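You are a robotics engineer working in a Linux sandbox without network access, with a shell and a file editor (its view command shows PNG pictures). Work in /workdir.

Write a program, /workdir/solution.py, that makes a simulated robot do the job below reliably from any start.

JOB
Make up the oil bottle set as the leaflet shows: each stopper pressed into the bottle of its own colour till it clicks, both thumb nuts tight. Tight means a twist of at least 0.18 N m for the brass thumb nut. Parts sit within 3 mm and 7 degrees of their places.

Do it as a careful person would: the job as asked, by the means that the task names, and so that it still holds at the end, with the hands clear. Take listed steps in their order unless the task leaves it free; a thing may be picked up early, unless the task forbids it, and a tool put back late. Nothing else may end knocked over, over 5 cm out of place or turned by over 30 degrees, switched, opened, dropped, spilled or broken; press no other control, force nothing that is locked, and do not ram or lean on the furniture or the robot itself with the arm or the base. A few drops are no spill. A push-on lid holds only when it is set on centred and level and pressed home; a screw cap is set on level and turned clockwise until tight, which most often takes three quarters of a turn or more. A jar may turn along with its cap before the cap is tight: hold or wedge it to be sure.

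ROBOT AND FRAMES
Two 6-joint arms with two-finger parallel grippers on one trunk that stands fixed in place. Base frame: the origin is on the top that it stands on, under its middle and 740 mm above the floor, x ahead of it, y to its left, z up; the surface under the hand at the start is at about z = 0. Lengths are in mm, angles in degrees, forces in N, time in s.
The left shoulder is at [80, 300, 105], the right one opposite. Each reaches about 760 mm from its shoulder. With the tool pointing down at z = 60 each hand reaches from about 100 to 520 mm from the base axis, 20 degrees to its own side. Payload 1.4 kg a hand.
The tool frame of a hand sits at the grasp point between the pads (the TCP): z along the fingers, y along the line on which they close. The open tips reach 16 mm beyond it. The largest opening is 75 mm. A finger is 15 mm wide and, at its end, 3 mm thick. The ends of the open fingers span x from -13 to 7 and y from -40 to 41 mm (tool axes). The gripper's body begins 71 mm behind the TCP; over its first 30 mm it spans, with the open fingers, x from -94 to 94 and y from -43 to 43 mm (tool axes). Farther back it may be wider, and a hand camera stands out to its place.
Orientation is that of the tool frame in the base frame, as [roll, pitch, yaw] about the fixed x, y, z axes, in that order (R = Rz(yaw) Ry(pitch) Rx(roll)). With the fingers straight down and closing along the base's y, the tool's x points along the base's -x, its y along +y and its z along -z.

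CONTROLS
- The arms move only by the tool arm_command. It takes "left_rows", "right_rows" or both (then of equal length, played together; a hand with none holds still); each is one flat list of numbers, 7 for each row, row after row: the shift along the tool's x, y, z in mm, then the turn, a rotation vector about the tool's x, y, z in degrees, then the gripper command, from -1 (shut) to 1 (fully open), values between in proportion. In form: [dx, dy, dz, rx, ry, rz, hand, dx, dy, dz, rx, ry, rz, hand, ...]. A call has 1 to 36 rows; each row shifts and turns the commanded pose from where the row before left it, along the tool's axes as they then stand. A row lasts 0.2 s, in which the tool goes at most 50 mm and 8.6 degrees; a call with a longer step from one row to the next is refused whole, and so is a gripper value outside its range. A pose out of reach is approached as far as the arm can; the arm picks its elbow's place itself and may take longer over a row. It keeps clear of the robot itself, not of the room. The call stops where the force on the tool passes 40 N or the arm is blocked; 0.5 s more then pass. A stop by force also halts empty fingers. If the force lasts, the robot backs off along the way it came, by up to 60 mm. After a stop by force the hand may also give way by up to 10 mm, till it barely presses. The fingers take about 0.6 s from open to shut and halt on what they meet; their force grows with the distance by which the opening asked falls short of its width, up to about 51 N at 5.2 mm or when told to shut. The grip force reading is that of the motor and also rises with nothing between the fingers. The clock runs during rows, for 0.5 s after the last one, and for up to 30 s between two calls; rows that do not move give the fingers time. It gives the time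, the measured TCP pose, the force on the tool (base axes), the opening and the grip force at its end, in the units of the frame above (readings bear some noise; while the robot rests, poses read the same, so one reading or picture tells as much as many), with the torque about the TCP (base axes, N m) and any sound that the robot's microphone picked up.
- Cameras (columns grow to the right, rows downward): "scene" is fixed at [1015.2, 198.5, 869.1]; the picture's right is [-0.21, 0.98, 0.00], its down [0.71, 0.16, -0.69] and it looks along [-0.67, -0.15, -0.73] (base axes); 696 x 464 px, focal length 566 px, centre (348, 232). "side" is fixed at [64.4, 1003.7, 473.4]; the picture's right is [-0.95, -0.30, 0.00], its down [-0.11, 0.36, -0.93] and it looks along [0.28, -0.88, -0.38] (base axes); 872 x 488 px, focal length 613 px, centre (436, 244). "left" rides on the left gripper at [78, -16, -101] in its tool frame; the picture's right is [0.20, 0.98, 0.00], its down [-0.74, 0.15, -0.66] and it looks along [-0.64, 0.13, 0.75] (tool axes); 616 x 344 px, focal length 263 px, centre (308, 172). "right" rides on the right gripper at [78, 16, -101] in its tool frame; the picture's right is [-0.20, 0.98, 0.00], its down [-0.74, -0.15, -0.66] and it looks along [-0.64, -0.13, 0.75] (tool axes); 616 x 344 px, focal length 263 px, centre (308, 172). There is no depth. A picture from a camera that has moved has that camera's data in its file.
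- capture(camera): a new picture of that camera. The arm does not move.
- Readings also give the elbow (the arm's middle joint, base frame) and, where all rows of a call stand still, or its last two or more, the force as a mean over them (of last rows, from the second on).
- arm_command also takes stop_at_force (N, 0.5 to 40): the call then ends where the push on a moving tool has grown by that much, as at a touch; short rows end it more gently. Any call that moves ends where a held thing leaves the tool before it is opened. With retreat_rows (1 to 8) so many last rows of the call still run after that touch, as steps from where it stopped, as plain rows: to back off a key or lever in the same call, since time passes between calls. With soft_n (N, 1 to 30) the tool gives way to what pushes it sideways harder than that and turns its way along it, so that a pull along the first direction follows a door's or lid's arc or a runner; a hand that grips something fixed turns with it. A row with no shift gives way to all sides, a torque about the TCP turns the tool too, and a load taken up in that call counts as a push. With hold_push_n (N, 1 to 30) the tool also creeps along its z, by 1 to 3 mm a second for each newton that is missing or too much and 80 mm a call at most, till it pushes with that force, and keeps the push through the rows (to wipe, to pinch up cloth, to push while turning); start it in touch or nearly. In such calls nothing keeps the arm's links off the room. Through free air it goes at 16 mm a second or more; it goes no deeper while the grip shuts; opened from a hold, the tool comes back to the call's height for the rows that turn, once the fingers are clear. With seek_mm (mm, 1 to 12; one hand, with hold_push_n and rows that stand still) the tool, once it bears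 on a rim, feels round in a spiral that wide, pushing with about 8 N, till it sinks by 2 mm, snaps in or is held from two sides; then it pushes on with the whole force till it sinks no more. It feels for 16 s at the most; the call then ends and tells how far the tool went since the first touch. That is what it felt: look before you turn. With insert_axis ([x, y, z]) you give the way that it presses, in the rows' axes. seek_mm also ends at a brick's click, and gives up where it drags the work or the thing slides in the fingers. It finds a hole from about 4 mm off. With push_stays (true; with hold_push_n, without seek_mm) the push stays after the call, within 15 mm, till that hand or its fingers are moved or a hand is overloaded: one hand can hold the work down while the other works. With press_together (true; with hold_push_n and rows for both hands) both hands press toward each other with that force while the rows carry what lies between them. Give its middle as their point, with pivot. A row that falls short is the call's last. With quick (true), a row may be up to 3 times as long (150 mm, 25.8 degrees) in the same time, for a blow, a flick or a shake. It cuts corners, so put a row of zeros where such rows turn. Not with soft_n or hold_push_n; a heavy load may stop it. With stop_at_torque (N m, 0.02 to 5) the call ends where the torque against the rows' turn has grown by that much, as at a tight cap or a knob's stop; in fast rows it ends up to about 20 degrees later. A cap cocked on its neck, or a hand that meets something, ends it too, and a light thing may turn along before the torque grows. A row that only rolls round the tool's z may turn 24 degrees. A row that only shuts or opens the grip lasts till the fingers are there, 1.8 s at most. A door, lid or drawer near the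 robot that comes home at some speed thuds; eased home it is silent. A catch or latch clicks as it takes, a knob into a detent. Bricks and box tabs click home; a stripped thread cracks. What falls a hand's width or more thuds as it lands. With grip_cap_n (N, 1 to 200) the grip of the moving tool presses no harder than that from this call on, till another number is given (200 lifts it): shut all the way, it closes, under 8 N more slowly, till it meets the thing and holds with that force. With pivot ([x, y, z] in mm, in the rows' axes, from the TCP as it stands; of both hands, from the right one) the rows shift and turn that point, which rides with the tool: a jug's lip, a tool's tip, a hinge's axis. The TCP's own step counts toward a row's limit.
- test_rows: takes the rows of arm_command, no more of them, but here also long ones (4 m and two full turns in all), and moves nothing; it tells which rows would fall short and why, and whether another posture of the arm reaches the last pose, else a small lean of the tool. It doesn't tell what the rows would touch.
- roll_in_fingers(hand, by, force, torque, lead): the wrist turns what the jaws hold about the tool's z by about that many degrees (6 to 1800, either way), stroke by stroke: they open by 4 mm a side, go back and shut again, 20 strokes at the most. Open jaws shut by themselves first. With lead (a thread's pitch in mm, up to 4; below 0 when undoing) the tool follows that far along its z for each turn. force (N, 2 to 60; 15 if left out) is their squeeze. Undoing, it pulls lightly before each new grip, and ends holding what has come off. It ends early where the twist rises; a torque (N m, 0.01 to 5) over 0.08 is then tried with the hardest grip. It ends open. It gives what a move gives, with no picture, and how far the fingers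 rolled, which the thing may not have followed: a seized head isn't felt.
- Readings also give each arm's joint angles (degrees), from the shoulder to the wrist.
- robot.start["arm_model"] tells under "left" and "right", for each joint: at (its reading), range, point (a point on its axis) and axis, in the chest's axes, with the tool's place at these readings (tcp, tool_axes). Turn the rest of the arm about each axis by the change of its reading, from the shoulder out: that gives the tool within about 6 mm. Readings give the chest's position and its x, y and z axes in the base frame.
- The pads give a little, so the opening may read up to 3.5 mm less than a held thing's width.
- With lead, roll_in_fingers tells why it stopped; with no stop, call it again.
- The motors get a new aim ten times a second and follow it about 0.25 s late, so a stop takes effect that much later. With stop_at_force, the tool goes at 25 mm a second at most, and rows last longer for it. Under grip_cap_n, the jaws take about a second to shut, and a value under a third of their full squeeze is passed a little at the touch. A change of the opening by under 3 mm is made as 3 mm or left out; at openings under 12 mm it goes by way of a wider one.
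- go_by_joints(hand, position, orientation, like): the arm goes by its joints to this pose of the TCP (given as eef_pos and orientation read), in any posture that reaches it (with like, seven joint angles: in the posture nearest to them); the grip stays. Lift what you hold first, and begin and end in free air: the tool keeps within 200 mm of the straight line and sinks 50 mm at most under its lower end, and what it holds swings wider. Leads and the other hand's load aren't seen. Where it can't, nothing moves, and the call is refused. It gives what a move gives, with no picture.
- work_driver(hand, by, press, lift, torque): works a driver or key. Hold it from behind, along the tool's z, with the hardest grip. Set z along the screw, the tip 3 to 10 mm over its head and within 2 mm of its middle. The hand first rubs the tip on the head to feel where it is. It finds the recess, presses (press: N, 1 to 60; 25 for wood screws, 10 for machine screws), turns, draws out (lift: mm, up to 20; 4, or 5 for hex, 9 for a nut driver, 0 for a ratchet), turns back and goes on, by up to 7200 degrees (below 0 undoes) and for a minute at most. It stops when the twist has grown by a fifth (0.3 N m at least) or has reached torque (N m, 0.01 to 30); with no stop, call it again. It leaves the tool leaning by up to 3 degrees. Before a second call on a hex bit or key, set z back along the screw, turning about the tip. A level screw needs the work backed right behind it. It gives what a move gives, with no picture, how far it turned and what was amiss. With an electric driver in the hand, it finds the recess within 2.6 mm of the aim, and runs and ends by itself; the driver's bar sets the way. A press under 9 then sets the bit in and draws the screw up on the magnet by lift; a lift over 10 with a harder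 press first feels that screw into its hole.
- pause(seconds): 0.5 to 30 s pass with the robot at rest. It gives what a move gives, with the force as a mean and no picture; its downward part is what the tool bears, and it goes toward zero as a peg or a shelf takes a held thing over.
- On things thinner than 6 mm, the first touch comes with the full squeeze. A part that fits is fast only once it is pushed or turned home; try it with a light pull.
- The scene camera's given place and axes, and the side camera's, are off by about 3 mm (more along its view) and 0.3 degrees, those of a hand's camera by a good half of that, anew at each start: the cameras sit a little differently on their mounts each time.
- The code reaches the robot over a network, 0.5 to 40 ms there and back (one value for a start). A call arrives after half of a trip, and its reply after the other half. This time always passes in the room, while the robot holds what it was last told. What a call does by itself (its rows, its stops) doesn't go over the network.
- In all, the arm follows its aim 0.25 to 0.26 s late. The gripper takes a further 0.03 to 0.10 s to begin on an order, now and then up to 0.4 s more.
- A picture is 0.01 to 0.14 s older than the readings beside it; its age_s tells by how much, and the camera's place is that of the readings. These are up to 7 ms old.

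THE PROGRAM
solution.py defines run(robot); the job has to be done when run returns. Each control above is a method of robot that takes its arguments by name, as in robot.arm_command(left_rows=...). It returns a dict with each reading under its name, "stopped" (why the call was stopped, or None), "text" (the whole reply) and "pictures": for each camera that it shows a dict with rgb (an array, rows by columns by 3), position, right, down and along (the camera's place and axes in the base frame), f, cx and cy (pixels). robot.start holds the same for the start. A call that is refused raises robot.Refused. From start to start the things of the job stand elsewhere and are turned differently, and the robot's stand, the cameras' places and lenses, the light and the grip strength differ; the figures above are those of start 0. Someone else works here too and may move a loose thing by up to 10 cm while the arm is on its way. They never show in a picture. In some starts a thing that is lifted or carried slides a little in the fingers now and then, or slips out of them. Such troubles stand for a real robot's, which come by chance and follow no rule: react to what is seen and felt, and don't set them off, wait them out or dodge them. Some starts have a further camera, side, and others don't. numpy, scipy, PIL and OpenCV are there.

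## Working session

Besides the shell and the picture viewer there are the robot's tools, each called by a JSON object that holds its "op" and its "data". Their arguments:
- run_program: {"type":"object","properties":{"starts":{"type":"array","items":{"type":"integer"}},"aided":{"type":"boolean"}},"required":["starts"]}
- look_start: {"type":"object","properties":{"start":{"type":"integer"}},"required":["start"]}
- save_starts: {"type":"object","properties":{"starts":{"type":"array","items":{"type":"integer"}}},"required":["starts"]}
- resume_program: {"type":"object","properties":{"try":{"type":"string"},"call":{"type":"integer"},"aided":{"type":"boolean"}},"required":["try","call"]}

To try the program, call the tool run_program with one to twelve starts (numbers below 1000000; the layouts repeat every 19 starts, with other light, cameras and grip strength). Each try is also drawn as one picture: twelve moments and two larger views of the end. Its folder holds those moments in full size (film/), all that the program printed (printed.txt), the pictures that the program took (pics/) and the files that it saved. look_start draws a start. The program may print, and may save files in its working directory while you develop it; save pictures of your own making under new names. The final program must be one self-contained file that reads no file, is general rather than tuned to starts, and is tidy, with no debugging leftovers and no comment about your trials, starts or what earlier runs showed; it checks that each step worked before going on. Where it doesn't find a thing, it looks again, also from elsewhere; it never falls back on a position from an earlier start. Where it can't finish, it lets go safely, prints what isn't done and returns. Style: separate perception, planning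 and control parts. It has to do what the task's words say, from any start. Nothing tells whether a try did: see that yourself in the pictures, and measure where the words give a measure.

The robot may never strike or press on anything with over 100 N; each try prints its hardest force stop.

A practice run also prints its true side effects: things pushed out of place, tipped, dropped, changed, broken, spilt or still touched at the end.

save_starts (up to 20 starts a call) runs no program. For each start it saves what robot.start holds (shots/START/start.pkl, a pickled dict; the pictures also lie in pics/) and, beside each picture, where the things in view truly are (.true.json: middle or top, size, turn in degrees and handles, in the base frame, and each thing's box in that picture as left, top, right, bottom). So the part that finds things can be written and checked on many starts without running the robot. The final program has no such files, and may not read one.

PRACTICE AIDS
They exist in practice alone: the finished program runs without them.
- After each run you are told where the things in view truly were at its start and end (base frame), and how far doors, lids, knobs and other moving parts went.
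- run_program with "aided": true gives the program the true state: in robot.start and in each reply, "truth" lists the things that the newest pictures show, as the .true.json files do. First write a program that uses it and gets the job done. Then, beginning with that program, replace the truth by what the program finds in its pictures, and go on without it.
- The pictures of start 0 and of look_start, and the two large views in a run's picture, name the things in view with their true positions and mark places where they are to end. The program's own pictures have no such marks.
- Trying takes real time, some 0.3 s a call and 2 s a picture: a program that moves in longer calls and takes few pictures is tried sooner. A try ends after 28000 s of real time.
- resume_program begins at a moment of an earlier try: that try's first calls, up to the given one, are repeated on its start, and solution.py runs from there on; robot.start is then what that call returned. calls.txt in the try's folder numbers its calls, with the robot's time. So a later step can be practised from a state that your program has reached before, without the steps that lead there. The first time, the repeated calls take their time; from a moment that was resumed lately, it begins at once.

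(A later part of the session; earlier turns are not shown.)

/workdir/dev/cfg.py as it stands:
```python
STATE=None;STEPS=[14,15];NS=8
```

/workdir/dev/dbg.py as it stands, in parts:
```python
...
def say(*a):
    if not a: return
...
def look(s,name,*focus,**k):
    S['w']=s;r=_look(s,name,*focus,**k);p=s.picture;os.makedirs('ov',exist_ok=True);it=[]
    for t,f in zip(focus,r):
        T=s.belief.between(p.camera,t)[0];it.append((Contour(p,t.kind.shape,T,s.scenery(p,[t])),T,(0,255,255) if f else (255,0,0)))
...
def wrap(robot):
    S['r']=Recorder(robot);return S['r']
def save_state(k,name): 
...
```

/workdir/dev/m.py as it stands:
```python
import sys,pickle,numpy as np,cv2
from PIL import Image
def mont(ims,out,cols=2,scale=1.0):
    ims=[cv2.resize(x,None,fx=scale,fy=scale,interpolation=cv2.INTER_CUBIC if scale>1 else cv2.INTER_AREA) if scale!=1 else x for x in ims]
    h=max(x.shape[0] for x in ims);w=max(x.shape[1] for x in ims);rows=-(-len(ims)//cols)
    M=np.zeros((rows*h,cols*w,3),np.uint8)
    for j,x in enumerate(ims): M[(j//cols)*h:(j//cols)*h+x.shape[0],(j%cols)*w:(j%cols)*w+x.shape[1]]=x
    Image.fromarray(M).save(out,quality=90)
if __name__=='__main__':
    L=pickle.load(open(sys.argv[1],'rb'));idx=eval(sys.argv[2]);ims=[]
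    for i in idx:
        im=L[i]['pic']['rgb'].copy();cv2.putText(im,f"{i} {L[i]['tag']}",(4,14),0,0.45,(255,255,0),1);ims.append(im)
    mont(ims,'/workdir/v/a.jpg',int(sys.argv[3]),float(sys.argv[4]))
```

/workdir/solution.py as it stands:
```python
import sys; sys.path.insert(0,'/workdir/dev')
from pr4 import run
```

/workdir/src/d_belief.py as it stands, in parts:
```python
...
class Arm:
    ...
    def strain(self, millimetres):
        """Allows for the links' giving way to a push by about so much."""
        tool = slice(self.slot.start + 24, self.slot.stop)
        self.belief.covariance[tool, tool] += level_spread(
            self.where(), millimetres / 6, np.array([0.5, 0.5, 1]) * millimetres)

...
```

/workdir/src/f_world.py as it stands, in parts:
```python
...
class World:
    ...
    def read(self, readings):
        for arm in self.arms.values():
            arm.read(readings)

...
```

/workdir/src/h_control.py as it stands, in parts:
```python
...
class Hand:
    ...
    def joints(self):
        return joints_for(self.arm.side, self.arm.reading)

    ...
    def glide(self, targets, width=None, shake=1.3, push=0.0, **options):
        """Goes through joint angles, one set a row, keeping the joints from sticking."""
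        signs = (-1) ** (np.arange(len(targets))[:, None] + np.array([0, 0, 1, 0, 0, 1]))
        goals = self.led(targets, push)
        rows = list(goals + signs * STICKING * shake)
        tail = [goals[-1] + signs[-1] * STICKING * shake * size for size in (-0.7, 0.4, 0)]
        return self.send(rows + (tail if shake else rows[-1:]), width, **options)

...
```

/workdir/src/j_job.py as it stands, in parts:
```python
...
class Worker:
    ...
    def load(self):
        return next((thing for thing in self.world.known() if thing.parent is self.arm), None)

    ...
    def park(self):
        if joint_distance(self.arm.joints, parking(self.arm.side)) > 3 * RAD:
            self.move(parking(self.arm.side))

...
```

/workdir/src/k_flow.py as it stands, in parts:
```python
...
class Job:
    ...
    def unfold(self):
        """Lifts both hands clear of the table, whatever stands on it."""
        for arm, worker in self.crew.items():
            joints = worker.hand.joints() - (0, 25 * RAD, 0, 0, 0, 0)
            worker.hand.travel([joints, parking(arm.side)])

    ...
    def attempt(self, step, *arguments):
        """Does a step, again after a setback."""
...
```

```bash
cd /workdir; cat src/j_job.py src/k_flow.py
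```

```text
# ======================================================================
# Control: moving about, taking and setting down
# ======================================================================
def about(point, covariance, pose):
    """A covariance of steps about a point in the tool's axes, in the axes of a held thing."""
    change = adjoint(inverse(pose) @ shift(*point))
    return change @ covariance @ change.T


class Worker:
    """One arm with its hand and camera, and the simple things that it can do."""

    def __init__(self, robot, world, arm, crew):
        self.world, self.arm, self.crew = world, arm, crew
        self.hand, self.low = Hand(robot, world, arm), False
        self.origin = self.width = None

    def load(self):
        return next((thing for thing in self.world.known() if thing.parent is self.arm), None)

    def go(self, goal, width=None):
        """Goes to joint angles by a free way, after the other arm has parked."""
        for other in self.crew.values():
            if other is not self:
                other.park()
        self.move(goal, width)

    def park(self):
        if joint_distance(self.arm.joints, parking(self.arm.side)) > 3 * RAD:
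            self.move(parking(self.arm.side))

    def move(self, goal, width=None):
        thing, opening = self.load(), max(self.arm.opening, width or 0)
        space = Planner(self.world).space(self.arm, opening, thing, True)
        way = find_way(space, self.hand.joints(), goal) if joint_room(goal) > -0.5 * RAD else None
        if way is None:
            raise Setback("no free way for the %s arm" % self.arm.name)
        self.hand.travel(way, width, 0.7 if thing else 1.0)

    def over(self, tool, least, most):
        """The joint angles that hold the tool as high over a pose as is handy."""
        joints = self.arm.joints_to(moved(tool, np.linspace(most, least, 8)[:, None] * UP))
        return joints[np.argmax(np.minimum(joint_room(joints), 1.5 * RAD))]

    def line(self, tool, start, end, step):
        """The joint angles, a row apart, on an upright line through a tool pose."""
        heights = np.linspace(start, end, int(abs(end - start) / step) + 2)[1:]
        joints = self.arm.joints_to(moved(tool, heights[:, None] * UP))
        joints = joints[joint_room(joints) > -1.5 * RAD]
        if not len(joints):
            raise Setback("that is out of the %s arm's reach" % self.arm.name)
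        return within_range(joints, 0.3 * RAD)

    def hover(self, tool, height):
        self.hand.settle(self.line(tool, height + 1, height, 9)[-1])

    def rise(self, least, most, width=None):
        """Lifts the tool straight up."""
        tool, self.low = self.arm.where(), False
        top = self.arm.tool_at(self.over(tool, least, most))[2, 3] - tool[2, 3]
        self.hand.glide(self.line(tool, 0, np.nan_to_num(top, nan=least), 6), width, 0.8)

    def sight(self, *things, nudges=(0, 3, 10), everywhere=False):
        """Looks at things through the hand's camera, and through the others if it misses one.
        Gives those that none has seen."""
        missed = set(things)
        for name in sorted(self.world.cameras, key=lambda name: name != self.arm.name):
            if name == self.arm.name or (missed or everywhere) and self.world.faces(name, things[-1]):
                fits = self.world.look(name, *things, extras=max(0, 3 - len(things)), nudges=nudges)
                missed -= {thing for thing, fit in zip(things, fits) if fit}
        return missed

    def view(self, points, near, distance, lowest=0):
        """Takes the hand's camera to where it sees these points; tells whether it could."""
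        held = self.load()
        goal = Planner(self.world).viewpoint(self.arm, points, near, distance,
                                             self.arm.opening if held else 75, held, lowest)
        if goal is not None:
            self.go(goal, None if held else 75)
        return goal is not None

    def examine(self, thing, near):
        """Has a close look at a thing from a little way off these joint angles."""
        if not self.view(thing.points(), near, 170 + thing.kind.size / 2):
            return
        world, family = self.world, [*thing.carriers(), thing]
        if len(family) == 1 and thing.kind.size < 150:
            fit = world.look(self.arm.name, thing, nudges=(0, 3, 10))[0]
            if world.recheck(world.picture, thing, fit) or fit is None:
                return
        elif thing not in self.sight(*family, nudges=(0, 3, 12, 45)):
            return
        elif not self.sight(*family[:-1], thing) - {thing} and thing.kind.size > 100:
            world.lose(thing)
        raise Setback("the %s isn't where it was" % thing.name)

    def take(self, move):
        """Picks a thing up."""
        arm, thing, hand = self.arm, move.thing, self.hand
        lift, first = grasps_of(thing.name).lift, thing.where()

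        def tool():
            spin = yaw_of(inverse(thing.where()) @ first) if thing.kind.turns == 4 else 0
            return thing.where() @ turn(2, spin) @ move.hold

        self.go(self.over(tool(), lift, lift + 20), move.width + 2 * move.spare)
        for attempt in range(4):
            if self.sight(thing):
                raise Setback("the %s isn't where it was" % thing.name)
            if attempt and np.linalg.norm((tool() - arm.where())[:2, 3]) < 1.5:
                break
            self.hover(tool(), lift - 4)
        self.low = True
        hand.glide(self.line(tool(), lift - 4, 0, 4), shake=1.0)
        self.world.look(arm.name, thing, extras=1)
        if np.linalg.norm((tool() - arm.where())[:3, 3]) > 1.5:
            hand.settle(self.line(tool(), 1, 0, 9)[-1], strength=0.7)
        self.grasp(thing, inverse(thing.where()) @ tool(), move.width)
        hand.weight = thing.kind.weight
        self.rise(lift, lift + 15)
        self.check_hold(thing)

    def grasp(self, thing, hold, width, **options):
        """Shuts the fingers, which centre the thing and turn it square to them."""
        before = self.world.belief.between(self.arm, thing)[0]
        self.origin, self.width = (thing.parent, thing.pose, thing.freedom), width
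        self.hand.grip(0, **options)
        say("gripped", thing.name, "opening", self.arm.opening, "off", step_between(inverse(hold), before) * DEG)
        spins = thing.kind.turns > 2 and abs(hold[2, 1]) < 0.5
        if spins:
            hold = turn(2, yaw_of(inverse(before) @ inverse(hold))) @ hold
        step = step_between(np.eye(4), before @ hold) * (0, 1, 0, 1, 0, 1)
        pose = nudged(np.eye(4), step) @ inverse(hold)
        doubt = about((0, 0, 6), spread((0.8, 2, 0.8), (1.2, 0.5, 1.2)), pose)
        thing.put(self.arm, pose, doubt + spread((0, 0, 3 * spins), 0),
                  about((0, 0, 6), spread((0.2, 1.5, 0.2), (0.7, 0.1, 0.7)), pose))

    def holds(self):
        return -4.5 < self.arm.opening - self.width < 5

    def check_hold(self, thing, *others, everywhere=False):
        """Measures a held thing in the fingers, and other things beside it."""
        if not self.holds():
            raise Setback("the %s isn't in the fingers" % thing.name)
        missed = self.sight(*others, thing, nudges=(0, 2, 7), everywhere=everywhere)
        if others and set(others) <= missed:
            raise Setback("the %s isn't where it was" % others[-1].name)

    def let_go(self, thing, seat, spin):
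        """Opens the fingers and notes the thing as lying in a seat."""
        self.hand.weight = 0.0
        self.hand.glide(self.hand.joints()[None], shake=0.7)
        self.hand.grip(self.width + 2 * NARROW + 1)
        pose = seat.pose @ spin
        loose = sliding(pose, 60 * seat.play / thing.kind.size, seat.play)
        tipping = level_spread(pose, (0.3, 0.3, 0), (0.3, 0.3, 0.6))
        if seat.support is None:
            self.world.belief.hand_over(thing, None)
            change = step_between(pose, thing.pose)
            turned = np.arctan2(dot(change[:3], pose[2, :3]), 1)
            pose = frame(turn(2, turned)[:3, :3] @ pose[:3, :3], (*thing.pose[:2, 3], pose[2, 3]))
            thing.put(None, pose, loose + tipping * 0.1, sliding(pose, 50 / thing.kind.size))
        else:
            thing.put(seat.support, pose, loose + tipping, loose + 2 * tipping)
        seat.holder = thing

    def withdraw(self):
        """Makes ready for a new attempt: notes what has left the fingers and lifts the hand."""
        thing = self.load()
        if thing and not self.holds():
            self.hand.weight = 0.0
            thing.fumbles[self.arm] += 1
            parent, pose, freedom = self.origin
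            if parent and np.linalg.norm((parent.where() @ pose - thing.where())[:2, 3]) < 15:
                thing.put(parent, pose, 9 * freedom, freedom)
            else:
                self.world.lose(thing)
                thing.pose = moved(thing.pose, -UP * (thing.pose[2, 3] - 12))
        if self.low:
            self.rise(30, 65)


class Insertion:
    """Brings a held thing down into its seat, by eye and by feel."""

    def __init__(self, worker, thing, seat, spin):
        self.worker, self.arm, self.hand = worker, worker.arm, worker.hand
        self.thing, self.seat, self.spin = thing, seat, spin
        self.supports = [*seat.support.carriers(), seat.support] if seat.support else []

    def goal(self):
        return self.seat.place() @ self.spin

    def tool(self):
        return self.goal() @ inverse(self.thing.pose)

    def above(self):
        return self.worker.over(self.tool(), self.seat.lift, self.seat.lift + 18)

    def look(self, everywhere=False):
        """Measures how far the thing is off sideways, at worst, and how high it is."""
        self.worker.check_hold(self.thing, *self.supports, everywhere=everywhere)
        points = self.thing.points()
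        off = points - carry(self.goal() @ inverse(self.thing.where()), points)
        say("   miss", step_between(self.goal(), self.thing.where()) * DEG, "F", self.arm.force)
        return np.linalg.norm(off[:, :2], axis=1).max(), off[:, 2].mean()

    def lower(self, start, end, step, **options):
        self.hand.glide(self.worker.line(self.tool(), start, end, step), **options)

    def align(self, height):
        for _ in range(3):
            self.worker.hover(self.tool(), height)
            if self.look()[0] < self.seat.play + 0.5:
                break

    def feel(self, height, radius, phase):
        """Rubs the thing lightly round a spiral where it bears on a rim."""
        part = np.linspace(0, 1, 33)
        angle = phase + 2 * np.pi * (1.2 + radius / 2) * part ** 0.7
        offsets = np.c_[np.cos(angle), np.sin(angle), 0 * part] * radius * part[:, None] ** 0.6
        twist = np.sin(17 * part) * 2 * radius / self.thing.kind.size * (self.thing.kind.turns < 24)
        tools = moved(self.goal() @ turn(2, twist) @ inverse(self.thing.pose), offsets + height * UP)
        joints = self.arm.joints_to(tools)
        usable = joint_room(joints) > 0
        if usable.any():
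            self.hand.glide(joints[usable], shake=1.0, push=np.minimum(part * 20, 2.0)[usable])

    def note_inside(self):
        """Tells the filter that the thing is within its play of the seat, sideways."""
        support, belief = self.seat.support, self.thing.belief
        pose = belief.between(support, self.thing)[0]
        pose[:2, 3] = self.seat.pose[:2, 3]
        belief.observe(support, self.thing, pose,
                       np.diag([0, 0, 0, 1, 1, 0]) / (0.3 + 0.7 * self.seat.play) ** 2)

    def pass_gate(self, gate, height):
        """Gets the thing past one rim, from a height over it; gives the height that it reaches."""
        for attempt in range(6):
            if not gate + 3 < height < gate + 9:
                self.lower(height, gate + 4, 5)
            if attempt or gate == self.seat.gates[0]:
                self.align(gate + 4)
            self.lower(gate + 4, max(gate - 9, -2), 1.3)
            self.arm.strain(1.5)
            height = self.look()[1]
            if height > gate - 3:
                height = self.look(everywhere=True)[1]
                self.feel(height - 1, min(2 + attempt, 5), 2.4 * attempt)
                self.arm.strain(1.5)
                height = self.look()[1]
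                say("  felt")
            say("  gate", gate, "height %.1f" % height)
            if height < gate - 3:
                self.note_inside()
                return height
        raise Setback("the %s doesn't go in" % self.thing.name)

    def carry_out(self):
        """Gives the height over the seat at which the thing comes to rest."""
        self.worker.go(self.above())
        height = self.look(everywhere=bool(self.supports))[1]
        self.worker.low = True
        for gate in self.seat.gates:
            height = self.pass_gate(gate, height)
        self.lower(height, self.seat.early - 2, 3.5)
        self.arm.strain(1.5)
        return self.look()[1]
# ======================================================================
# Control: the job as a whole
# ======================================================================
class Job:
    """Fills the seats in the leaflet's order and mends what goes wrong on the way."""

    def __init__(self, robot):
        self.world = World(robot)
        self.crew = {}
        self.crew.update({arm: Worker(robot, self.world, arm, self.crew)
                          for arm in self.world.arms.values()})
        self.seats, self.label_votes = seats_of(self.world), 0.0

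    def unfold(self):
        """Lifts both hands clear of the table, whatever stands on it."""
        for arm, worker in self.crew.items():
            joints = worker.hand.joints() - (0, 25 * RAD, 0, 0, 0, 0)
            worker.hand.travel([joints, parking(arm.side)])

    def inspect(self, name):
        picture = self.world.inspect(name)
        if self.world["caddy"].found and abs(self.label_votes) < 1.9:
            self.label_votes += self.world.label_votes(picture)

    def look_round(self):
        for name in sorted(self.world.cameras, key=lambda name: name in SIDES):
            self.inspect(name)

    def look_at(self, points, distance):
        """Inspects some points from well above, through the nearer hand's camera."""
        place = points.mean(0)
        for worker in sorted(self.crew.values(), key=lambda worker: (
                bool(worker.load()), -worker.arm.side * place[1])):
            near = np.array([np.arctan2(place[1] - 300 * worker.arm.side, max(place[0] - 60, 60)),
                             (np.hypot(place[0] - 60, place[1] - 300 * worker.arm.side) - 380) / 400,
                             0.1, -0.4, 0, 0])
            if worker.view(points, near, distance, 200):
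                return self.inspect(worker.arm.name)

    def search(self, wanted, views):
        """Looks where the table is least known, until none of the wanted things is missing."""
        for _ in range(views):
            if not wanted():
                break
            say("search", [thing.name for thing in self.world.things if not thing.found])
            points = self.world.unseen_place()
            self.look_at(points, 330)
            self.world.coverage += 0.1 * (cdist(GROUND, points).min(1) < 50)

    def survey(self):
        """Finds all things, and tells the caddy's front from its back."""
        world, caddy = self.world, self.world["caddy"]
        self.look_round()
        self.search(lambda: any(not thing.found for thing in world.things), 6)
        for side in (-1, 1) * 2:
            if caddy.found and abs(self.label_votes) < 1.9:
                self.look_at(carry(caddy.where(), corners((-40, 75 * side, 20), (40, 90 * side, 30))), 280)
        if abs(self.label_votes) < 0.5:
            raise Setback("the caddy's label hasn't been seen")
        if self.label_votes < 0:
            world.belief.recast(caddy, turn(2, np.pi))
        self.label_votes = np.inf

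    def spares(self, name):
        """The known things of a name that haven't been seated."""
        return [thing for thing in self.world.known()
                if thing.name == name and all(seat.holder is not thing for seat in self.seats)]

    def fetch(self, plan):
        """Plans a move, has a close look at its thing, plans anew and picks the thing up."""
        move = plan()
        for _ in range(3):
            if not np.isfinite(move.cost):
                break
            worker, thing = self.crew[move.arm], move.thing
            lift, seen = grasps_of(thing.name).lift, thing.where()
            worker.examine(thing, worker.over(seen @ move.hold, lift, lift + 20))
            if move.seat.support or np.abs(step_between(seen, thing.where()) / ([0.1] * 3 + [8] * 3)).max() > 1:
                move = plan()
            if move.arm is worker.arm and move.thing is thing:
                say("==", thing.name, worker.arm.name, "%.1f" % move.cost, "to", move.seat.support and move.seat.support.name, move.seat.pose[:3, 3], "hold", step_between(np.eye(4), move.hold @ inverse(POINTING_DOWN)) * DEG)
                worker.take(move)
                return worker, thing, move.seat
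        raise Setback("no way found to take the next part to its place")

    def deliver(self, worker, thing, seat):
        """Sets a held thing into a seat; on the table instead if it can't be reached as it is held."""
        cost, spin = Planner(self.world).setting(worker.arm, thing, seat)
        if seat.support and np.isfinite(cost):
            worker.examine(seat.support, Insertion(worker, thing, seat, spin).above())
            cost, spin = Planner(self.world).setting(worker.arm, thing, seat)
        if not np.isfinite(cost):
            return self.put_aside(worker, thing, seat if seat.support else None)
        insertion = Insertion(worker, thing, seat, spin)
        height = insertion.carry_out()
        say("  down %.1f" % height)
        if "stopper" in thing.name and seat.support:
            seat.fast = press_home(insertion, height)
        elif thing.name == "nut" and seat.support:
            return start_nut(insertion, height)
        grasps = grasps_of(thing.name)
        worker.let_go(thing, seat, spin)
        worker.rise(grasps.lift, grasps.lift + 20)
        fit = self.world.look(worker.arm.name, *thing.carriers(), thing, extras=0)[-1]
        say("released", thing.name, fit and round(fit.matched, 2), step_between(seat.pose @ spin, thing.pose) * DEG)
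        if seat.support is None:
            self.world.recheck(self.world.picture, thing, fit)

    def put_aside(self, worker, thing, seat=None):
        spot = Planner(self.world).resting_place(worker.arm, thing, seat)
        if spot is None:
            raise Setback("no place found to put down the %s" % thing.name)
        self.deliver(worker, thing, spot)

    def carrier(self):
        return next(((worker, worker.load()) for worker in self.crew.values() if worker.load()), None)

    def place_caddy(self):
        """Moves the caddy to where both arms can work on it, if need be."""
        caddy, left = self.world["caddy"], [seat for seat in self.seats if not seat.holder]
        if self.carrier() and self.carrier()[1] is not caddy:
            self.put_aside(*self.carrier())
        stand = Planner(self.world).better_stand(left)
        if stand is None:
            return
        say("stand", stand.pose[:3, 3], yaw_of(stand.pose) / RAD)
        for thing in Planner(self.world).in_the_way(stand.pose, 16):
            reserved = [(caddy.kind, stand.pose)]
            self.deliver(*self.fetch(lambda: Planner(self.world, None, reserved).relay(
                thing, None, (300, 170 * np.sign(thing.middle()[1] - stand.pose[1, 3])))))
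        if self.carrier():
            self.deliver(*self.carrier(), stand)
        else:
            self.deliver(*self.fetch(lambda: Planner(self.world).direct(caddy, stand)))

    def fill(self, seat):
        """Brings a thing into a seat, by way of the table if need be."""
        for _ in range(4):
            if seat.holder:
                return
            if self.carrier():
                worker, thing = self.carrier()
                if thing.name == seat.name:
                    self.deliver(worker, thing, seat)
                else:
                    self.put_aside(worker, thing)
                continue
            self.search(lambda: not self.spares(seat.name) or not self.world["caddy"].found, 8)
            self.deliver(*self.fetch(lambda: Planner(self.world).next_move(self.spares(seat.name), seat)))
        if not seat.holder:
            raise Setback("the %s isn't in its place yet" % seat.name)

    def recover(self):
        for worker in self.crew.values():
            worker.withdraw()
        for name in self.world.cameras:
            if name not in SIDES:
                self.inspect(name)
        for worker in self.crew.values():
            worker.park()
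        self.look_round()

    def attempt(self, step, *arguments):
        """Does a step, again after a setback."""
        for tries in range(6):
            try:
                if tries:
                    self.recover()
                return step(*arguments)
            except Setback as setback:
                print("Setback:", setback)
                say("SETBACK", setback)
        raise Setback("gave up")
```

```bash
cd /workdir; for f in lib dbg pr2 pr4 rec sim ov lt cfg; do echo "### $f"; cat dev/$f.py; done
```

```text
### lib
import glob,os
os.environ['OPENBLAS_NUM_THREADS']='1'
for _f in sorted(glob.glob('/workdir/src/[a-z]_*.py')): exec(compile(open(_f).read(),_f,'exec'))
### dbg
from dv import *
import lib,os
from rec import Recorder
T0=time.time();S={'w':None,'r':None}
def fm(a): return '['+' '.join('%.1f'%v for v in a)+']' if isinstance(a,np.ndarray) else str(a)
def say(*a):
    if not a: return
    with open('say.txt','a') as f: f.write('%d #%d p%d '%(time.time()-T0,S['r'].n,S['w'].pictures_taken if S['w'] else 0)+' '.join(fm(x) for x in a)+'\n')
lib.say=say;lib.DEG=DEG
_look=World.look
def look(s,name,*focus,**k):
    S['w']=s;r=_look(s,name,*focus,**k);p=s.picture;os.makedirs('ov',exist_ok=True);it=[]
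    for t,f in zip(focus,r):
        T=s.belief.between(p.camera,t)[0];it.append((Contour(p,t.kind.shape,T,s.scenery(p,[t])),T,(0,255,255) if f else (255,0,0)))
    im=overlay(p,it,2);cv2.putText(im,'p%d '%s.pictures_taken+' '.join('%s %s'%(t.name,'%.2f'%f.matched if f else f) for t,f in zip(focus,r)),(5,22),0,.7,(255,255,0),2)
    cv2.imwrite('ov/%d.jpg'%s.pictures_taken,im[...,::-1],[1,85]);return r
World.look=look
def wrap(robot):
    S['r']=Recorder(robot);return S['r']
def save_state(k,name): 
    r=k.world.robot;k.world.robot=None;pic=k.world.__dict__.pop('picture',None)
    for h in k.hands.values(): h.robot=None
    kinds=[t.kind for t in k.world.things]
    for t in k.world.things: t.kind=None
    pickle.dump(k,open(f'state_{r.n}_{name}.pkl','wb'))
    for t,x in zip(k.world.things,kinds): t.kind=x
    k.world.robot=r;k.world.picture=pic
    for h in k.hands.values(): h.robot=r
def load_state(path,r):
    k=pickle.load(open(path,'rb'));k.world.robot=r;r.n=int(os.path.basename(path).split('_')[1]);S['w']=k.world
    for t in k.world.things: t.kind=KINDS[t.name]
    for h in k.hands.values(): h.robot=r
    return k
### pr2
from dbg import *
import traceback
exec(open('/workdir/dev/cfg.py').read())
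def run(robot):
    robot=wrap(robot)
    if STATE: k=load_state(STATE,robot);w=k.world;first=int(STATE.split('_')[-1][:-4])
    else:
        k=Worker(robot);w=k.world;first=0
        for h in k.hands.values():
            q=h.joints();q[1]-=25*RAD;h.travel([q,parking(h.arm.side)])
        for c in ['scene','side','left','right']:
            if c in w.cameras: w.inspect(c)
    say([t.name for t in w.things if not t.found])
    for i,seat in list(enumerate(seats_of(w)))[first:LAST]:
        save_state(k,str(i))
        if i==6:
            for a in k.hands: k.park(a)
            for c in ['scene','side','left','right']:
                if c in w.cameras: w.inspect(c)
        ms=[Planner(w).direct(t,seat) for t in w.named(seat.name) if t.found and (t.parent is None or t.parent.name in('rack','rest'))]
        if not ms: continue
        m=min(ms,key=lambda m:m.cost)
        say('==',i,seat.name,m.arm.name,'%.1f'%m.cost,step_between(np.eye(4),m.hold@inverse(POINTING_DOWN))*DEG)
        if not np.isfinite(m.cost): continue
        try: k.take(m);sp=k.seat(m.arm,m.thing,seat);k.release(m.arm,m.thing,seat,sp)
        except Setback as e: say('SETBACK',e);break
### pr4
from dbg import *
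import traceback
exec(open('/workdir/dev/cfg.py').read())
def tr(robot,key):
    return [(t['centre'],t['yaw'],t['tilt']) for t in robot.truth or [] if key in t['name']]
def begin(robot):
    k=Worker(robot);w=k.world
    for h in k.hands.values():
        q=h.joints();q[1]-=25*RAD;h.travel([q,parking(h.arm.side)])
    for c in ['scene','side','left','right']:
        if c in w.cameras: w.inspect(c)
    return k
def pick(k,seat):
    w=k.world
    ms=[Planner(w).direct(t,seat) for t in w.named(seat.name) if t.found and (t.parent is None or t.parent.name in('rack','rest'))]
    m=min(ms,key=lambda m:m.cost)
    say('==',seat.name,m.arm.name,'%.1f'%m.cost,step_between(np.eye(4),m.hold@inverse(POINTING_DOWN))*DEG)
    return m
def run(robot):
    robot=wrap(robot)
    k=load_state(STATE,robot) if STATE else begin(robot);w=k.world
    SS=seats_of(w)
    for i in STEPS:
        seat=SS[i];save_state(k,str(i));m=pick(k,seat)
        if not np.isfinite(m.cost): continue
        try:
            k.take(m)
            if seat.name=='nut': save_state(k,'held');return
            sp=k.seat(m.arm,m.thing,seat);k.release(m.arm,m.thing,seat,sp)
        except Setback as e: say('SETBACK',e);break
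def nutexp(robot,k):
    w=k.world;seat=seats_of(w)[15];nut=[t for t in w.named('nut') if isinstance(t.parent,Arm)][0];arm=nut.parent;hand=k.hands[arm]
    g=grasps_of('nut');angles=np.arange(72)*5*RAD
    def sweep(hold):
        sp=Planner(w).space(arm,g.opening,nut)
        ok=np.isfinite(stand_costs(sp,seat.lowest()@turn(2,-angles)@hold,16))
        runs=[np.argmin(np.roll(ok,-i)) for i in range(72)];i=int(np.argmax(runs));return -angles[i],runs[i]*5*RAD-5*RAD
    hold=inverse(nut.pose);a0,span=sweep(hold);say('sweep',a0/RAD,span/RAD)
    spin=turn(2,a0)
    def tool(a=0): return seat.lowest()@turn(2,a0-a)@inverse(nut.pose)
    def miss():
        m=step_between(seat.lowest()@spin,nut.where());say('  miss',m*DEG,'F',arm.force,arm.torque,tr(robot,'nut')[:2],tr(robot,'caddy'));return m
    k.approach(arm,lambda:k.over(arm,tool(),18,30),w['caddy'])
    k.check_hold(arm,nut,w['caddy'],w['handle']);miss()
    for i in range(3):
        hand.settle(k.line(arm,tool(),18,16.5,9)[-1]);k.check_hold(arm,nut,w['caddy'],w['handle']);m=miss()
        if np.hypot(*m[3:5])<.7: break
    hand.glide(k.line(arm,tool(),16.5,6,1.3));arm.strain(1.5);k.check_hold(arm,nut,w['caddy'],w['handle']);m=miss()
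    h=m[5];hold=inverse(nut.pose)
    for stroke in range(NS):
        A=np.linspace(0,span,int(span/(7.5*RAD))+2)
        path=lambda A,h:arm.joints_to(moved(seat.lowest()@turn(2,a0-A)@hold,h*UP))
        r=hand.glide(path(A[1:],h),shake=.5,push=2.0);say('stroke',stroke,r['text'][-120:].replace('\n','|'),(hand.command()-hand.joints())/RAD)
        arm.strain(1.5);w.look(arm.name,w['caddy'],w['handle'],nut,extras=0);m=miss();h=m[5]
        hand.glide(path(A[-1:],h),shake=.5);hand.grip(g.opening)
        nut.put(w['caddy'],seat.pose@shift(z=h)@turn(2,a0),spread(1,(.5,.5,1)),spread(1,(.3,.3,1)))
        hand.glide(path(A[::-1][1:],h),shake=.5);w.look(arm.name,w['caddy'],w['handle'],nut,extras=0);m=miss();h=m[5]
        hand.settle(path(A[:1],h)[0],strength=.7);hand.grip(0)
        nut.put(arm,inverse(hold),spread(1,1),spread(1,.5))
_run=run
def run(robot):
    _run(robot);robot=S['r'];nutexp(robot,KK[0])
KK=[]
_ss=save_state
def save_state(k,n): KK[:]=[k];_ss(k,n)
### rec
import pickle,time,numpy as np,cv2
class Recorder:
    """Wraps the robot and logs every call (dev only)."""
    def __init__(s,robot):
        s._r=robot;s.start=robot.start;s.Refused=robot.Refused;s.n=0;s.f=open('log.pk','wb');s.note=None;s.truth=robot.start.get('truth');s._w('start',{},robot.start)
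    def _w(s,name,kw,r):
        r={k:v for k,v in r.items()}
        if r.get('truth'): s.truth=r['truth']
        r['pictures']={k:{**p,'rgb':cv2.imencode('.png',np.asarray(p['rgb']),[cv2.IMWRITE_PNG_COMPRESSION,1])[1]} for k,p in (r.get('pictures') or {}).items()}
        pickle.dump(dict(n=s.n,name=name,kw=kw,r=r,note=s.note() if s.note else None),s.f);s.f.flush()
    def __getattr__(s,name):
        def call(**kw):
            r=getattr(s._r,name)(**kw);s.n+=1;s._w(name,kw,r);return r
        return call
def read_log(path,pics=True):
    out=[]
    with open(path+'/log.pk','rb') as f:
        while True:
            try: e=pickle.load(f)
            except (EOFError,pickle.UnpicklingError): break
            if pics:
                for p in e['r']['pictures'].values(): p['rgb']=cv2.imdecode(p['rgb'],1)
            out.append(e)
    return out
### sim
"""planning-only walk through the layouts"""
from dv import *
LAY=pickle.load(open('/workdir/dev/lay.pkl','rb'));lib.say=lambda *a:None
class Rb:
    def __init__(s,st): s.start=st
def make(i):
    w=World(Rb(pickle.load(open(f'/workdir/shots/{i}/start.pkl','rb'))))
    for a in w.arms.values(): a.joints=parking(a.side);a.reading=tool_pose(a.side,a.joints);a.memo=None
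    for n,T in LAY[i]:
        t=[t for t in w.named(n) if not t.found]
        if t: t[0].put(None,T,spread(1,1),spread(1,1))
    for n,c in (('pale divider','rack'),('dark divider','rack'),('handle','rest')):
        if w[n].found and w[c].found: w.belief.hand_over(w[n],w[c])
    return w
def apply(w,m):
    m.thing.put(m.seat.support,m.seat.pose,spread(1,1),spread(1,1));m.seat.holder=m.thing
def walk(w,seats,out):
    for seat in seats:
        txt=''
        for k in range(3):
            th=[t for t in w.known() if t.name==seat.name and all(s.holder is not t for s in seats)]
            if not th: txt='-';break
            m=Planner(w).next_move(th,seat)
            if not np.isfinite(m.cost):
                P=Planner(w);txt+='[%.0f/%.0f]'%(min(P.picks(a,t)[0].min() for a in P.arms for t in th),min(P.settings(a,th[0],seat).min() for a in P.arms));apply(w,m._replace(thing=th[0],seat=seat));break
            apply(w,m);txt+=m.arm.name[0].upper()+('%.0f'%m.cost if m.seat is seat else '>')
            if m.seat is seat: break
        out.append(txt)
if __name__=='__main__':
  for i in eval(sys.argv[1]):
    t0=time.time();w=make(i);seats=seats_of(w);out=[];c=w['caddy'];st=Planner(w).better_stand(seats);t1=time.time()-t0
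    if st:
        out.append('(%.0f,%.0f|%.0f)'%(*st.pose[:2,3],yaw_of(st.pose)/RAD))
        for t in Planner(w).in_the_way(st.pose,16):
            m=Planner(w,None,[(c.kind,st.pose)]).relay(t,None,(300,170*np.sign(t.middle()[1]-st.pose[1,3])));out.append('~%s%.0f'%(t.name.split()[-1][:3],m.cost))
            if np.isfinite(m.cost): apply(w,m)
        m=Planner(w).direct(c,st);out.append('C%s%.0f'%(m.arm.name[0],m.cost));apply(w,m)
    walk(w,seats,out);print('%2d %.0f+%.0fs'%(i,t1,time.time()-t0-t1),*out,flush=True)
### ov
import sys,glob,cv2,numpy as np
run=sorted(glob.glob('/workdir/runs/'+sys.argv[1]+'*'))[-1];ids=eval(sys.argv[2]);S=float(sys.argv[3]) if len(sys.argv)>3 else .5
c=eval(sys.argv[4]) if len(sys.argv)>4 else None;ims=[]
for i in ids:
    im=cv2.imread(f'{run}/ov/{i}.jpg')
    if im is None: continue
    if c: t=im[:28,:c[2]-c[0]];im=np.vstack([t,im[c[1]:c[3],c[0]:c[2]]])
    else: im=cv2.resize(im,(1232,688))
    ims.append(cv2.resize(im,None,fx=S,fy=S,interpolation=cv2.INTER_AREA))
n=max(1,min(len(ims),1900//ims[0].shape[1]));ims+=[ims[0]*0]*(-len(ims)%n)
cv2.imwrite('/workdir/v/a.jpg',np.vstack([np.hstack(ims[k:k+n]) for k in range(0,len(ims),n)]))
### lt
from rp import *
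L=read_log(rundir(sys.argv[1]),False);a,b=int(sys.argv[2]),int(sys.argv[3])
for e in L:
    if a<=e['n']<=b and e['name']!='capture':
        r=e['r'];h='left' if 'left_rows' in e['kw'] else 'right'
        print(e['n'],h,len(e['kw'].get(h+'_rows',[]))//7,r['clock'],r[h+'_eef_pos'],'op',r[h+'_opening'],r[h+'_grip_force'],'F',r[h+'_force'],r[h+'_wrist_torque'],r['stopped'],[(k,v) for k,v in r.items() if 'sound' in k],[l for l in r['text'].split('\n') if not l.startswith(('left_','right_','chest','clock'))] if len(sys.argv)>4 else '')
### cfg
STATE=None;STEPS=[14,15];NS=8
```

```bash
cd /workdir; (python3 dev/sim.py "range(0,19,2)" > v/sim_e.txt 2>&1 &) ; python3 dev/sim.py "range(1,19,2)" > v/sim_o.txt 2>&1; sleep 20; cat v/sim_e.txt v/sim_o.txt; cat dev/dv.py dev/rp.py
```

```text
 0 27+5s (290,-80|160) Cl1 L11 L2 R3 R2 R2 R4 R5 R6 L6 L6 L>L7 L10 L12 L10 L1 R7 L7
 2 29+3s (210,-0|-50) Cl1 L10 L2 R2 R4 R2 R2 L5 L6 R6 R10 L8 L7 L10 L9 L1 L7 L7
 4 27+5s L8 L2 R4 L1 R4 R4 L5 L5 R6 R7 L10 L9 R10 L>R6 L1 L8 L7
 6 26+5s (230,80|-80) ~bot9 Cl1 L8 L2 R2 L2 R2 L2 R6 L5 L5 L5 L9 L7 L>L6 L13 L1 L8 L7
 8 24+4s (270,0|-80) Cl1 L8 L2 R2 R4 R2 R2 R6 R8 R5 - L11 L9 L10 L>R6 L1 L7 L7
10 26+5s L10 L2 R1 R5 R1 R2 R5 R6 R5 - L8 L8 L15 R9 L1 L7 L11
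12 27+4s (210,20|140) ~bot9 ~col12 ~col12 Cr1 L9 L2 R2 R4 R4 R2 L5 R6 L5 R6 L9 R9 L7 L9 L1 L7 L7
14 24+7s R11 R2 R2 R4 R1 R1 R6 R7 R5 R5 L18 L8 R9 L>L6 L1 L7 R8
16 27+9s (210,-20|-90) ~sto12 Cr1 L8 L2 L7 R5 R2 R2 R5 R7 R5 R5 L7 L17 R13 L6 L1 R7 L7
 1 28+11s (210,-20|90) Cr1 L8 L2 R2 R1 R1 R1 R5 R5 R7 R11 L6 R>R6 L9 L17 L1 L7 L7
 3 28+7s L9 L2 R1 L2 R1 L2 R5 L5 R5 R5 R7 L8 L>L6 L>R6 L1 L7 L7
 5 26+2s L8 L2 R2 L2 R3 R2 R7 L7 R5 R11 L10 L7 L7 L8 L1 R7 L7
 7 13+6s R9 R2 R2 R5 R1 R2 R5 R8 R5 R8 R15 L7 - R6 R1 R7 R7
 9 28+9s (270,20|90) Cl1 L8 L2 R2 L1 R4 R2 R5 L5 R8 R6 L>R6 L27 L13 L>R6 L1 L7 L7
11 28+2s L8 L2 R2 R2 R4 R2 R5 R5 R8 R9 L7 L7 L8 L11 L1 L7 R7
13 22+2s R11 R2 R2 R4 R3 R1 R6 R6 R5 R6 R7 L7 L10 R8 L2 L7 R9
15 22+9s R10 R2 R2 R2 R2 R2 R5 R6 R5 R6 L7 L>L6 L10 L>L7 L>R10 L>R7 [inf/5]
17 22+10s R10 R2 R7 R2 R2 R2 R6 R5 R6 R24 L7 L15 R9 R>R6 R1 R9 L>R7
import sys; sys.path.insert(0,'/workdir/dev')
import lib
from lib import *
import pickle,time,json
from m import mont
np.set_printoptions(precision=2,suppress=True,linewidth=170)
DEG=np.array([1/RAD]*3+[1]*3)
def overlay(pic,items,S=2):
    im=cv2.resize((255*(pic.rgb/255)**.75).astype(np.uint8),None,fx=S,fy=S,interpolation=cv2.INTER_CUBIC)
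    for it in items:
        c,p=it[:2];col=it[2] if len(it)>2 else (0,255,255)
        if len(c):
            for u in c.drawn(p)[0]: cv2.circle(im,tuple(np.round((u+.5)*S-.5).astype(int)),1 if S>2.5 else 0,col,-1)
    return im
def truth_pose(t):
    n=t['name'];c=np.array(t['centre'],float);Rz=turn(2,t['yaw']*RAD)
    if 'stopper' in n: return shift(*c)@Rz@turn(1,t['tilt']*RAD)@shift(z=-1)
    z=6 if 'divider' in n else 23 if 'handle' in n else 0
    return shift(c[0],c[1],z if t['tilt']==0 and t['foot_top_z'][0]<24 else t['foot_top_z'][0])@Rz
from dbg import *
from rec import read_log
import glob,dbg
class Fake:
    Refused=Exception
    def __init__(s,L,n): s.L=L;s.i=n;s.start=L[0]['r'];s.n=n
    def __getattr__(s,name):
        def call(**kw):
            s.i+=1;s.n+=1;e=s.L[s.i];assert e['name']==name,(e['name'],name,s.i);r=dict(e['r'])
            r['pictures']={k:{**p,'rgb':cv2.imdecode(p['rgb'],1)} for k,p in r['pictures'].items()};return r
        return call
def rundir(run): return sorted(glob.glob('/workdir/runs/'+run+'*'))[-1]
def restore(run,step):
    d=rundir(run);L=read_log(d,False);p=glob.glob(f'{d}/state_*_{step}.pkl')[0];n=int(os.path.basename(p).split('_')[1])
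    i=[j for j,e in enumerate(L) if e['n']==n];F=Fake(L,i[-1] if i else 0);S['r']=F;k=load_state(p,F)
    os.makedirs('/tmp/rp',exist_ok=True);os.chdir('/tmp/rp');lib.say=lambda *a:print('#%d p%d'%(F.n,k.world.pictures_taken),*[fm(x) for x in a]);return k
def aims(run):
    L=read_log(rundir(run),False);W={h:Arm(Belief(),h,L[0]['r']) for h in SIDES};A={h:W[h].reading.copy() for h in SIDES};out=[]
    for e in L[1:]:
        if e['name']!='arm_command': continue
        for h in SIDES:
            if h+'_rows' in e['kw']:
                Q=[]
                for r in np.reshape(e['kw'][h+'_rows'],(-1,7)): A[h]=nudged(A[h],np.r_[r[3:6]*RAD,r[:3]]);Q.append(joints_for(SIDES[h],A[h]))
                W[h].read(e['r']);out.append((e['n'],h,np.array(Q),joints_for(SIDES[h],W[h].reading),W[h].force,W[h].torque,e['r']))
                if e['r']['stopped']: A[h]=W[h].reading.copy()
    return out
```

View /workdir/start0/pics/000_scene.png

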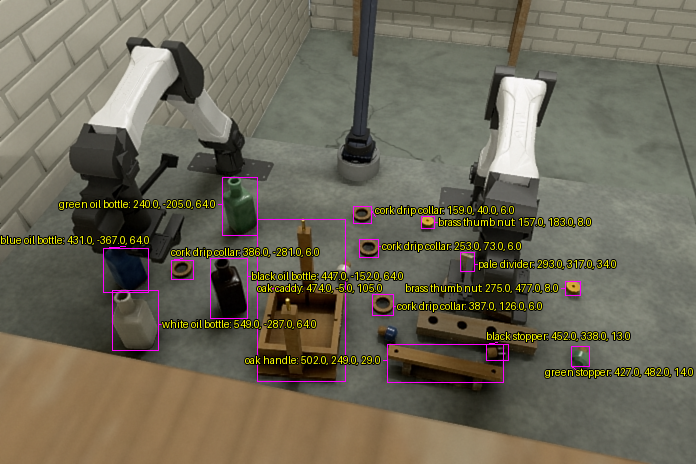

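```bash
cd /workdir; python3 - <<'E'
s=open('dev/dbg.py').read()
s=s[:s.index('def save_state')]+'''def save_state(k,name):
    r=k.world.robot;k.world.robot=None;pic=k.world.__dict__.pop('picture',None)
    for h in k.crew.values(): h.hand.robot=None
    kinds=[t.kind for t in k.world.things]
    for t in k.world.things: t.kind=None
    pickle.dump(k,open(f'state_{r.n}_{name}.pkl','wb'))
    for t,x in zip(k.world.things,kinds): t.kind=x
    k.world.robot=r;k.world.picture=pic
    for h in k.crew.values(): h.hand.robot=r
def load_state(path,r):
    k=pickle.load(open(path,'rb'));k.world.robot=r;r.n=int(os.path.basename(path).split('_')[1]);S['w']=k.world;k.world.picture=None
    for t in k.world.things: t.kind=KINDS[t.name]
    for h in k.crew.values(): h.hand.robot=r
    return k
def tr(key):
    return [(t['centre'],t['yaw'],t['tilt']) for t in S['r'].truth or [] if key in t['name']]
'''
open('dev/dbg.py','w').write(s)
E
cat > dev/pj.py <<'E'
from dbg import *
import traceback
exec(open('/workdir/dev/cfg.py').read())
exec(open('/workdir/dev/exp.py').read())
def run(robot):
    robot=wrap(robot)
    if STATE: job=load_state(STATE,robot)
    else:
        job=Job(robot);S['w']=job.world;job.unfold();job.attempt(job.survey)
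        if MOVE: save_state(job,'s');job.attempt(job.place_caddy)
    S['job']=job
    for i in STEPS:
        save_state(job,str(i))
        try: job.attempt(job.fill,job.seats[i])
        except Setback as e: say('FAILED',i,e)
    for w in job.crew.values(): w.park()
E
cat > dev/exp.py <<'E'
def press_home(ins,height):
    hand,arm=ins.hand,ins.arm
    q=hand.joints()
    for push in (4,8,12,16,20,24,28,32):
        hand.glide(np.array([q]*3),shake=.5,push=push,stop_at_force=40) if 0 else hand.glide(np.array([q]*3),shake=.5,push=push)
        arm.strain(1.5);ins.look()
        say('push',push,'z',arm.reading[2,3],'clicks',hand.clicks,tr(ins.thing.name),tr(ins.seat.support.name))
        if hand.clicks: break
    hand.clicks=0
    return True
lib.press_home=press_home
E
echo "STATE=None;MOVE=False;STEPS=[6,10,7,11]" > dev/cfg.py
printf "import sys; sys.path.insert(0,'/workdir/dev')\nfrom pj import run\n" > solution.py
```

```text
(no output)
```

{"op": "run_program", "data": {"starts": [11], "aided": true}}

```text
start 11: the program ran to its end; ended at 603 s after 382 calls; force stops 0; side effects: os green stopper broken; picture: runs/026_start11/film.png
truly, at the start (base frame, mm): oak caddy middle [239.0, 10.0, 105.0], turned 80.0 degrees; pale divider middle [279.0, 232.0, 34.0], turned -76.0 degrees; dark divider middle [325.0, 244.0, 34.0], turned -76.0 degrees; oak handle middle [491.0, 310.0, 29.0], turned -85.0 degrees; green oil bottle middle [237.0, -351.0, 64.0], turned -1.0 degrees; cork drip collar middle [320.0, -333.0, 6.0], turned 170.0 degrees; black oil bottle middle [376.0, -156.0, 64.0], turned 148.0 degrees; cork drip collar middle [575.0, -209.0, 6.0], turned 136.0 degrees; white oil bottle middle [394.0, -250.0, 64.0],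 turned -87.0 degrees; cork drip collar middle [505.0, -426.0, 6.0], turned 26.0 degrees; blue oil bottle middle [577.0, -126.0, 64.0], turned 54.0 degrees; cork drip collar middle [286.0, -227.0, 6.0], turned 158.0 degrees; brass thumb nut middle [401.0, 487.0, 8.0], turned 8.0 degrees; brass thumb nut middle [175.0, 269.0, 8.0], turned -36.0 degrees; green stopper middle [191.0, 154.0, 13.0], turned 103.0 degrees; black stopper middle [452.0, 133.0, 14.0], turned 147.0 degrees
truly, at the end (base frame, mm): oak caddy middle [258.0, -189.0, 105.0], turned -19.0 degrees; pale divider middle [281.0, 229.0, 34.0], turned -75.0 degrees; dark divider middle [327.0, 242.0, 34.0], turned -75.0 degrees; oak handle middle [491.0, 310.0, 29.0], turned -85.0 degrees; green oil bottle middle [237.0, -351.0, 64.0], turned -1.0 degrees; cork drip collar middle [320.0, -333.0, 6.0], turned 170.0 degrees; black oil bottle middle [293.0, 104.0, 25.0], turned -74.0 degrees; cork drip collar middle [575.0, -209.0, 6.0], turned 136.0 degrees; white oil bottle middle [394.0, -250.0, 64.0], turned -87.0 degrees; cork drip collar middle [505.0, -426.0, 6.0], turned 26.0 degrees; blue oil bottle middle [577.0, -126.0, 64.0], turned 54.0 degrees; cork drip collar middle [250.0, 92.0, 23.0], turned 108.0 degrees; brass thumb nut middle [401.0, 487.0, 8.0], turned 8.0 degrees; brass thumb nut middle [175.0, 269.0, 8.0], turned -36.0 degrees; black stopper middle [230.0, 86.0, 25.0], turned -74.0 degrees; white stopper middle [387.0, 173.0, 13.0], turned -150.0 degrees
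Setback: the left arm was stopped in row 6 (left hand): the arm was blocked; the commanded pose is now the measured one
Setback: the black bottle isn't where it was
Setback: no way found to take the next part to its place
Setback: no way found to take the next part to its place
Setback: no way found to take the next part to its place
Setback: no way found to take the next part to its place
Setback: no way found to take the next part to its place
Setback: no way found to take the next part to its place
Setback: no way found to take the next part to its place
Setback: no way found to take the next part to its place
Setback: no way found to take the next part to its place
Setback: no way found to take the next part to its place
Setback: the green stopper isn't in the fingers
Setback: the green stopper isn't in the fingers
Setback: the green stopper doesn't go in
Setback: the left arm was stopped in row 4 (left hand): the held thing left the tool; the commanded pose is now the measured one
Setback: no way found to take the next part to its place
Setback: the green stopper isn't where it was
```

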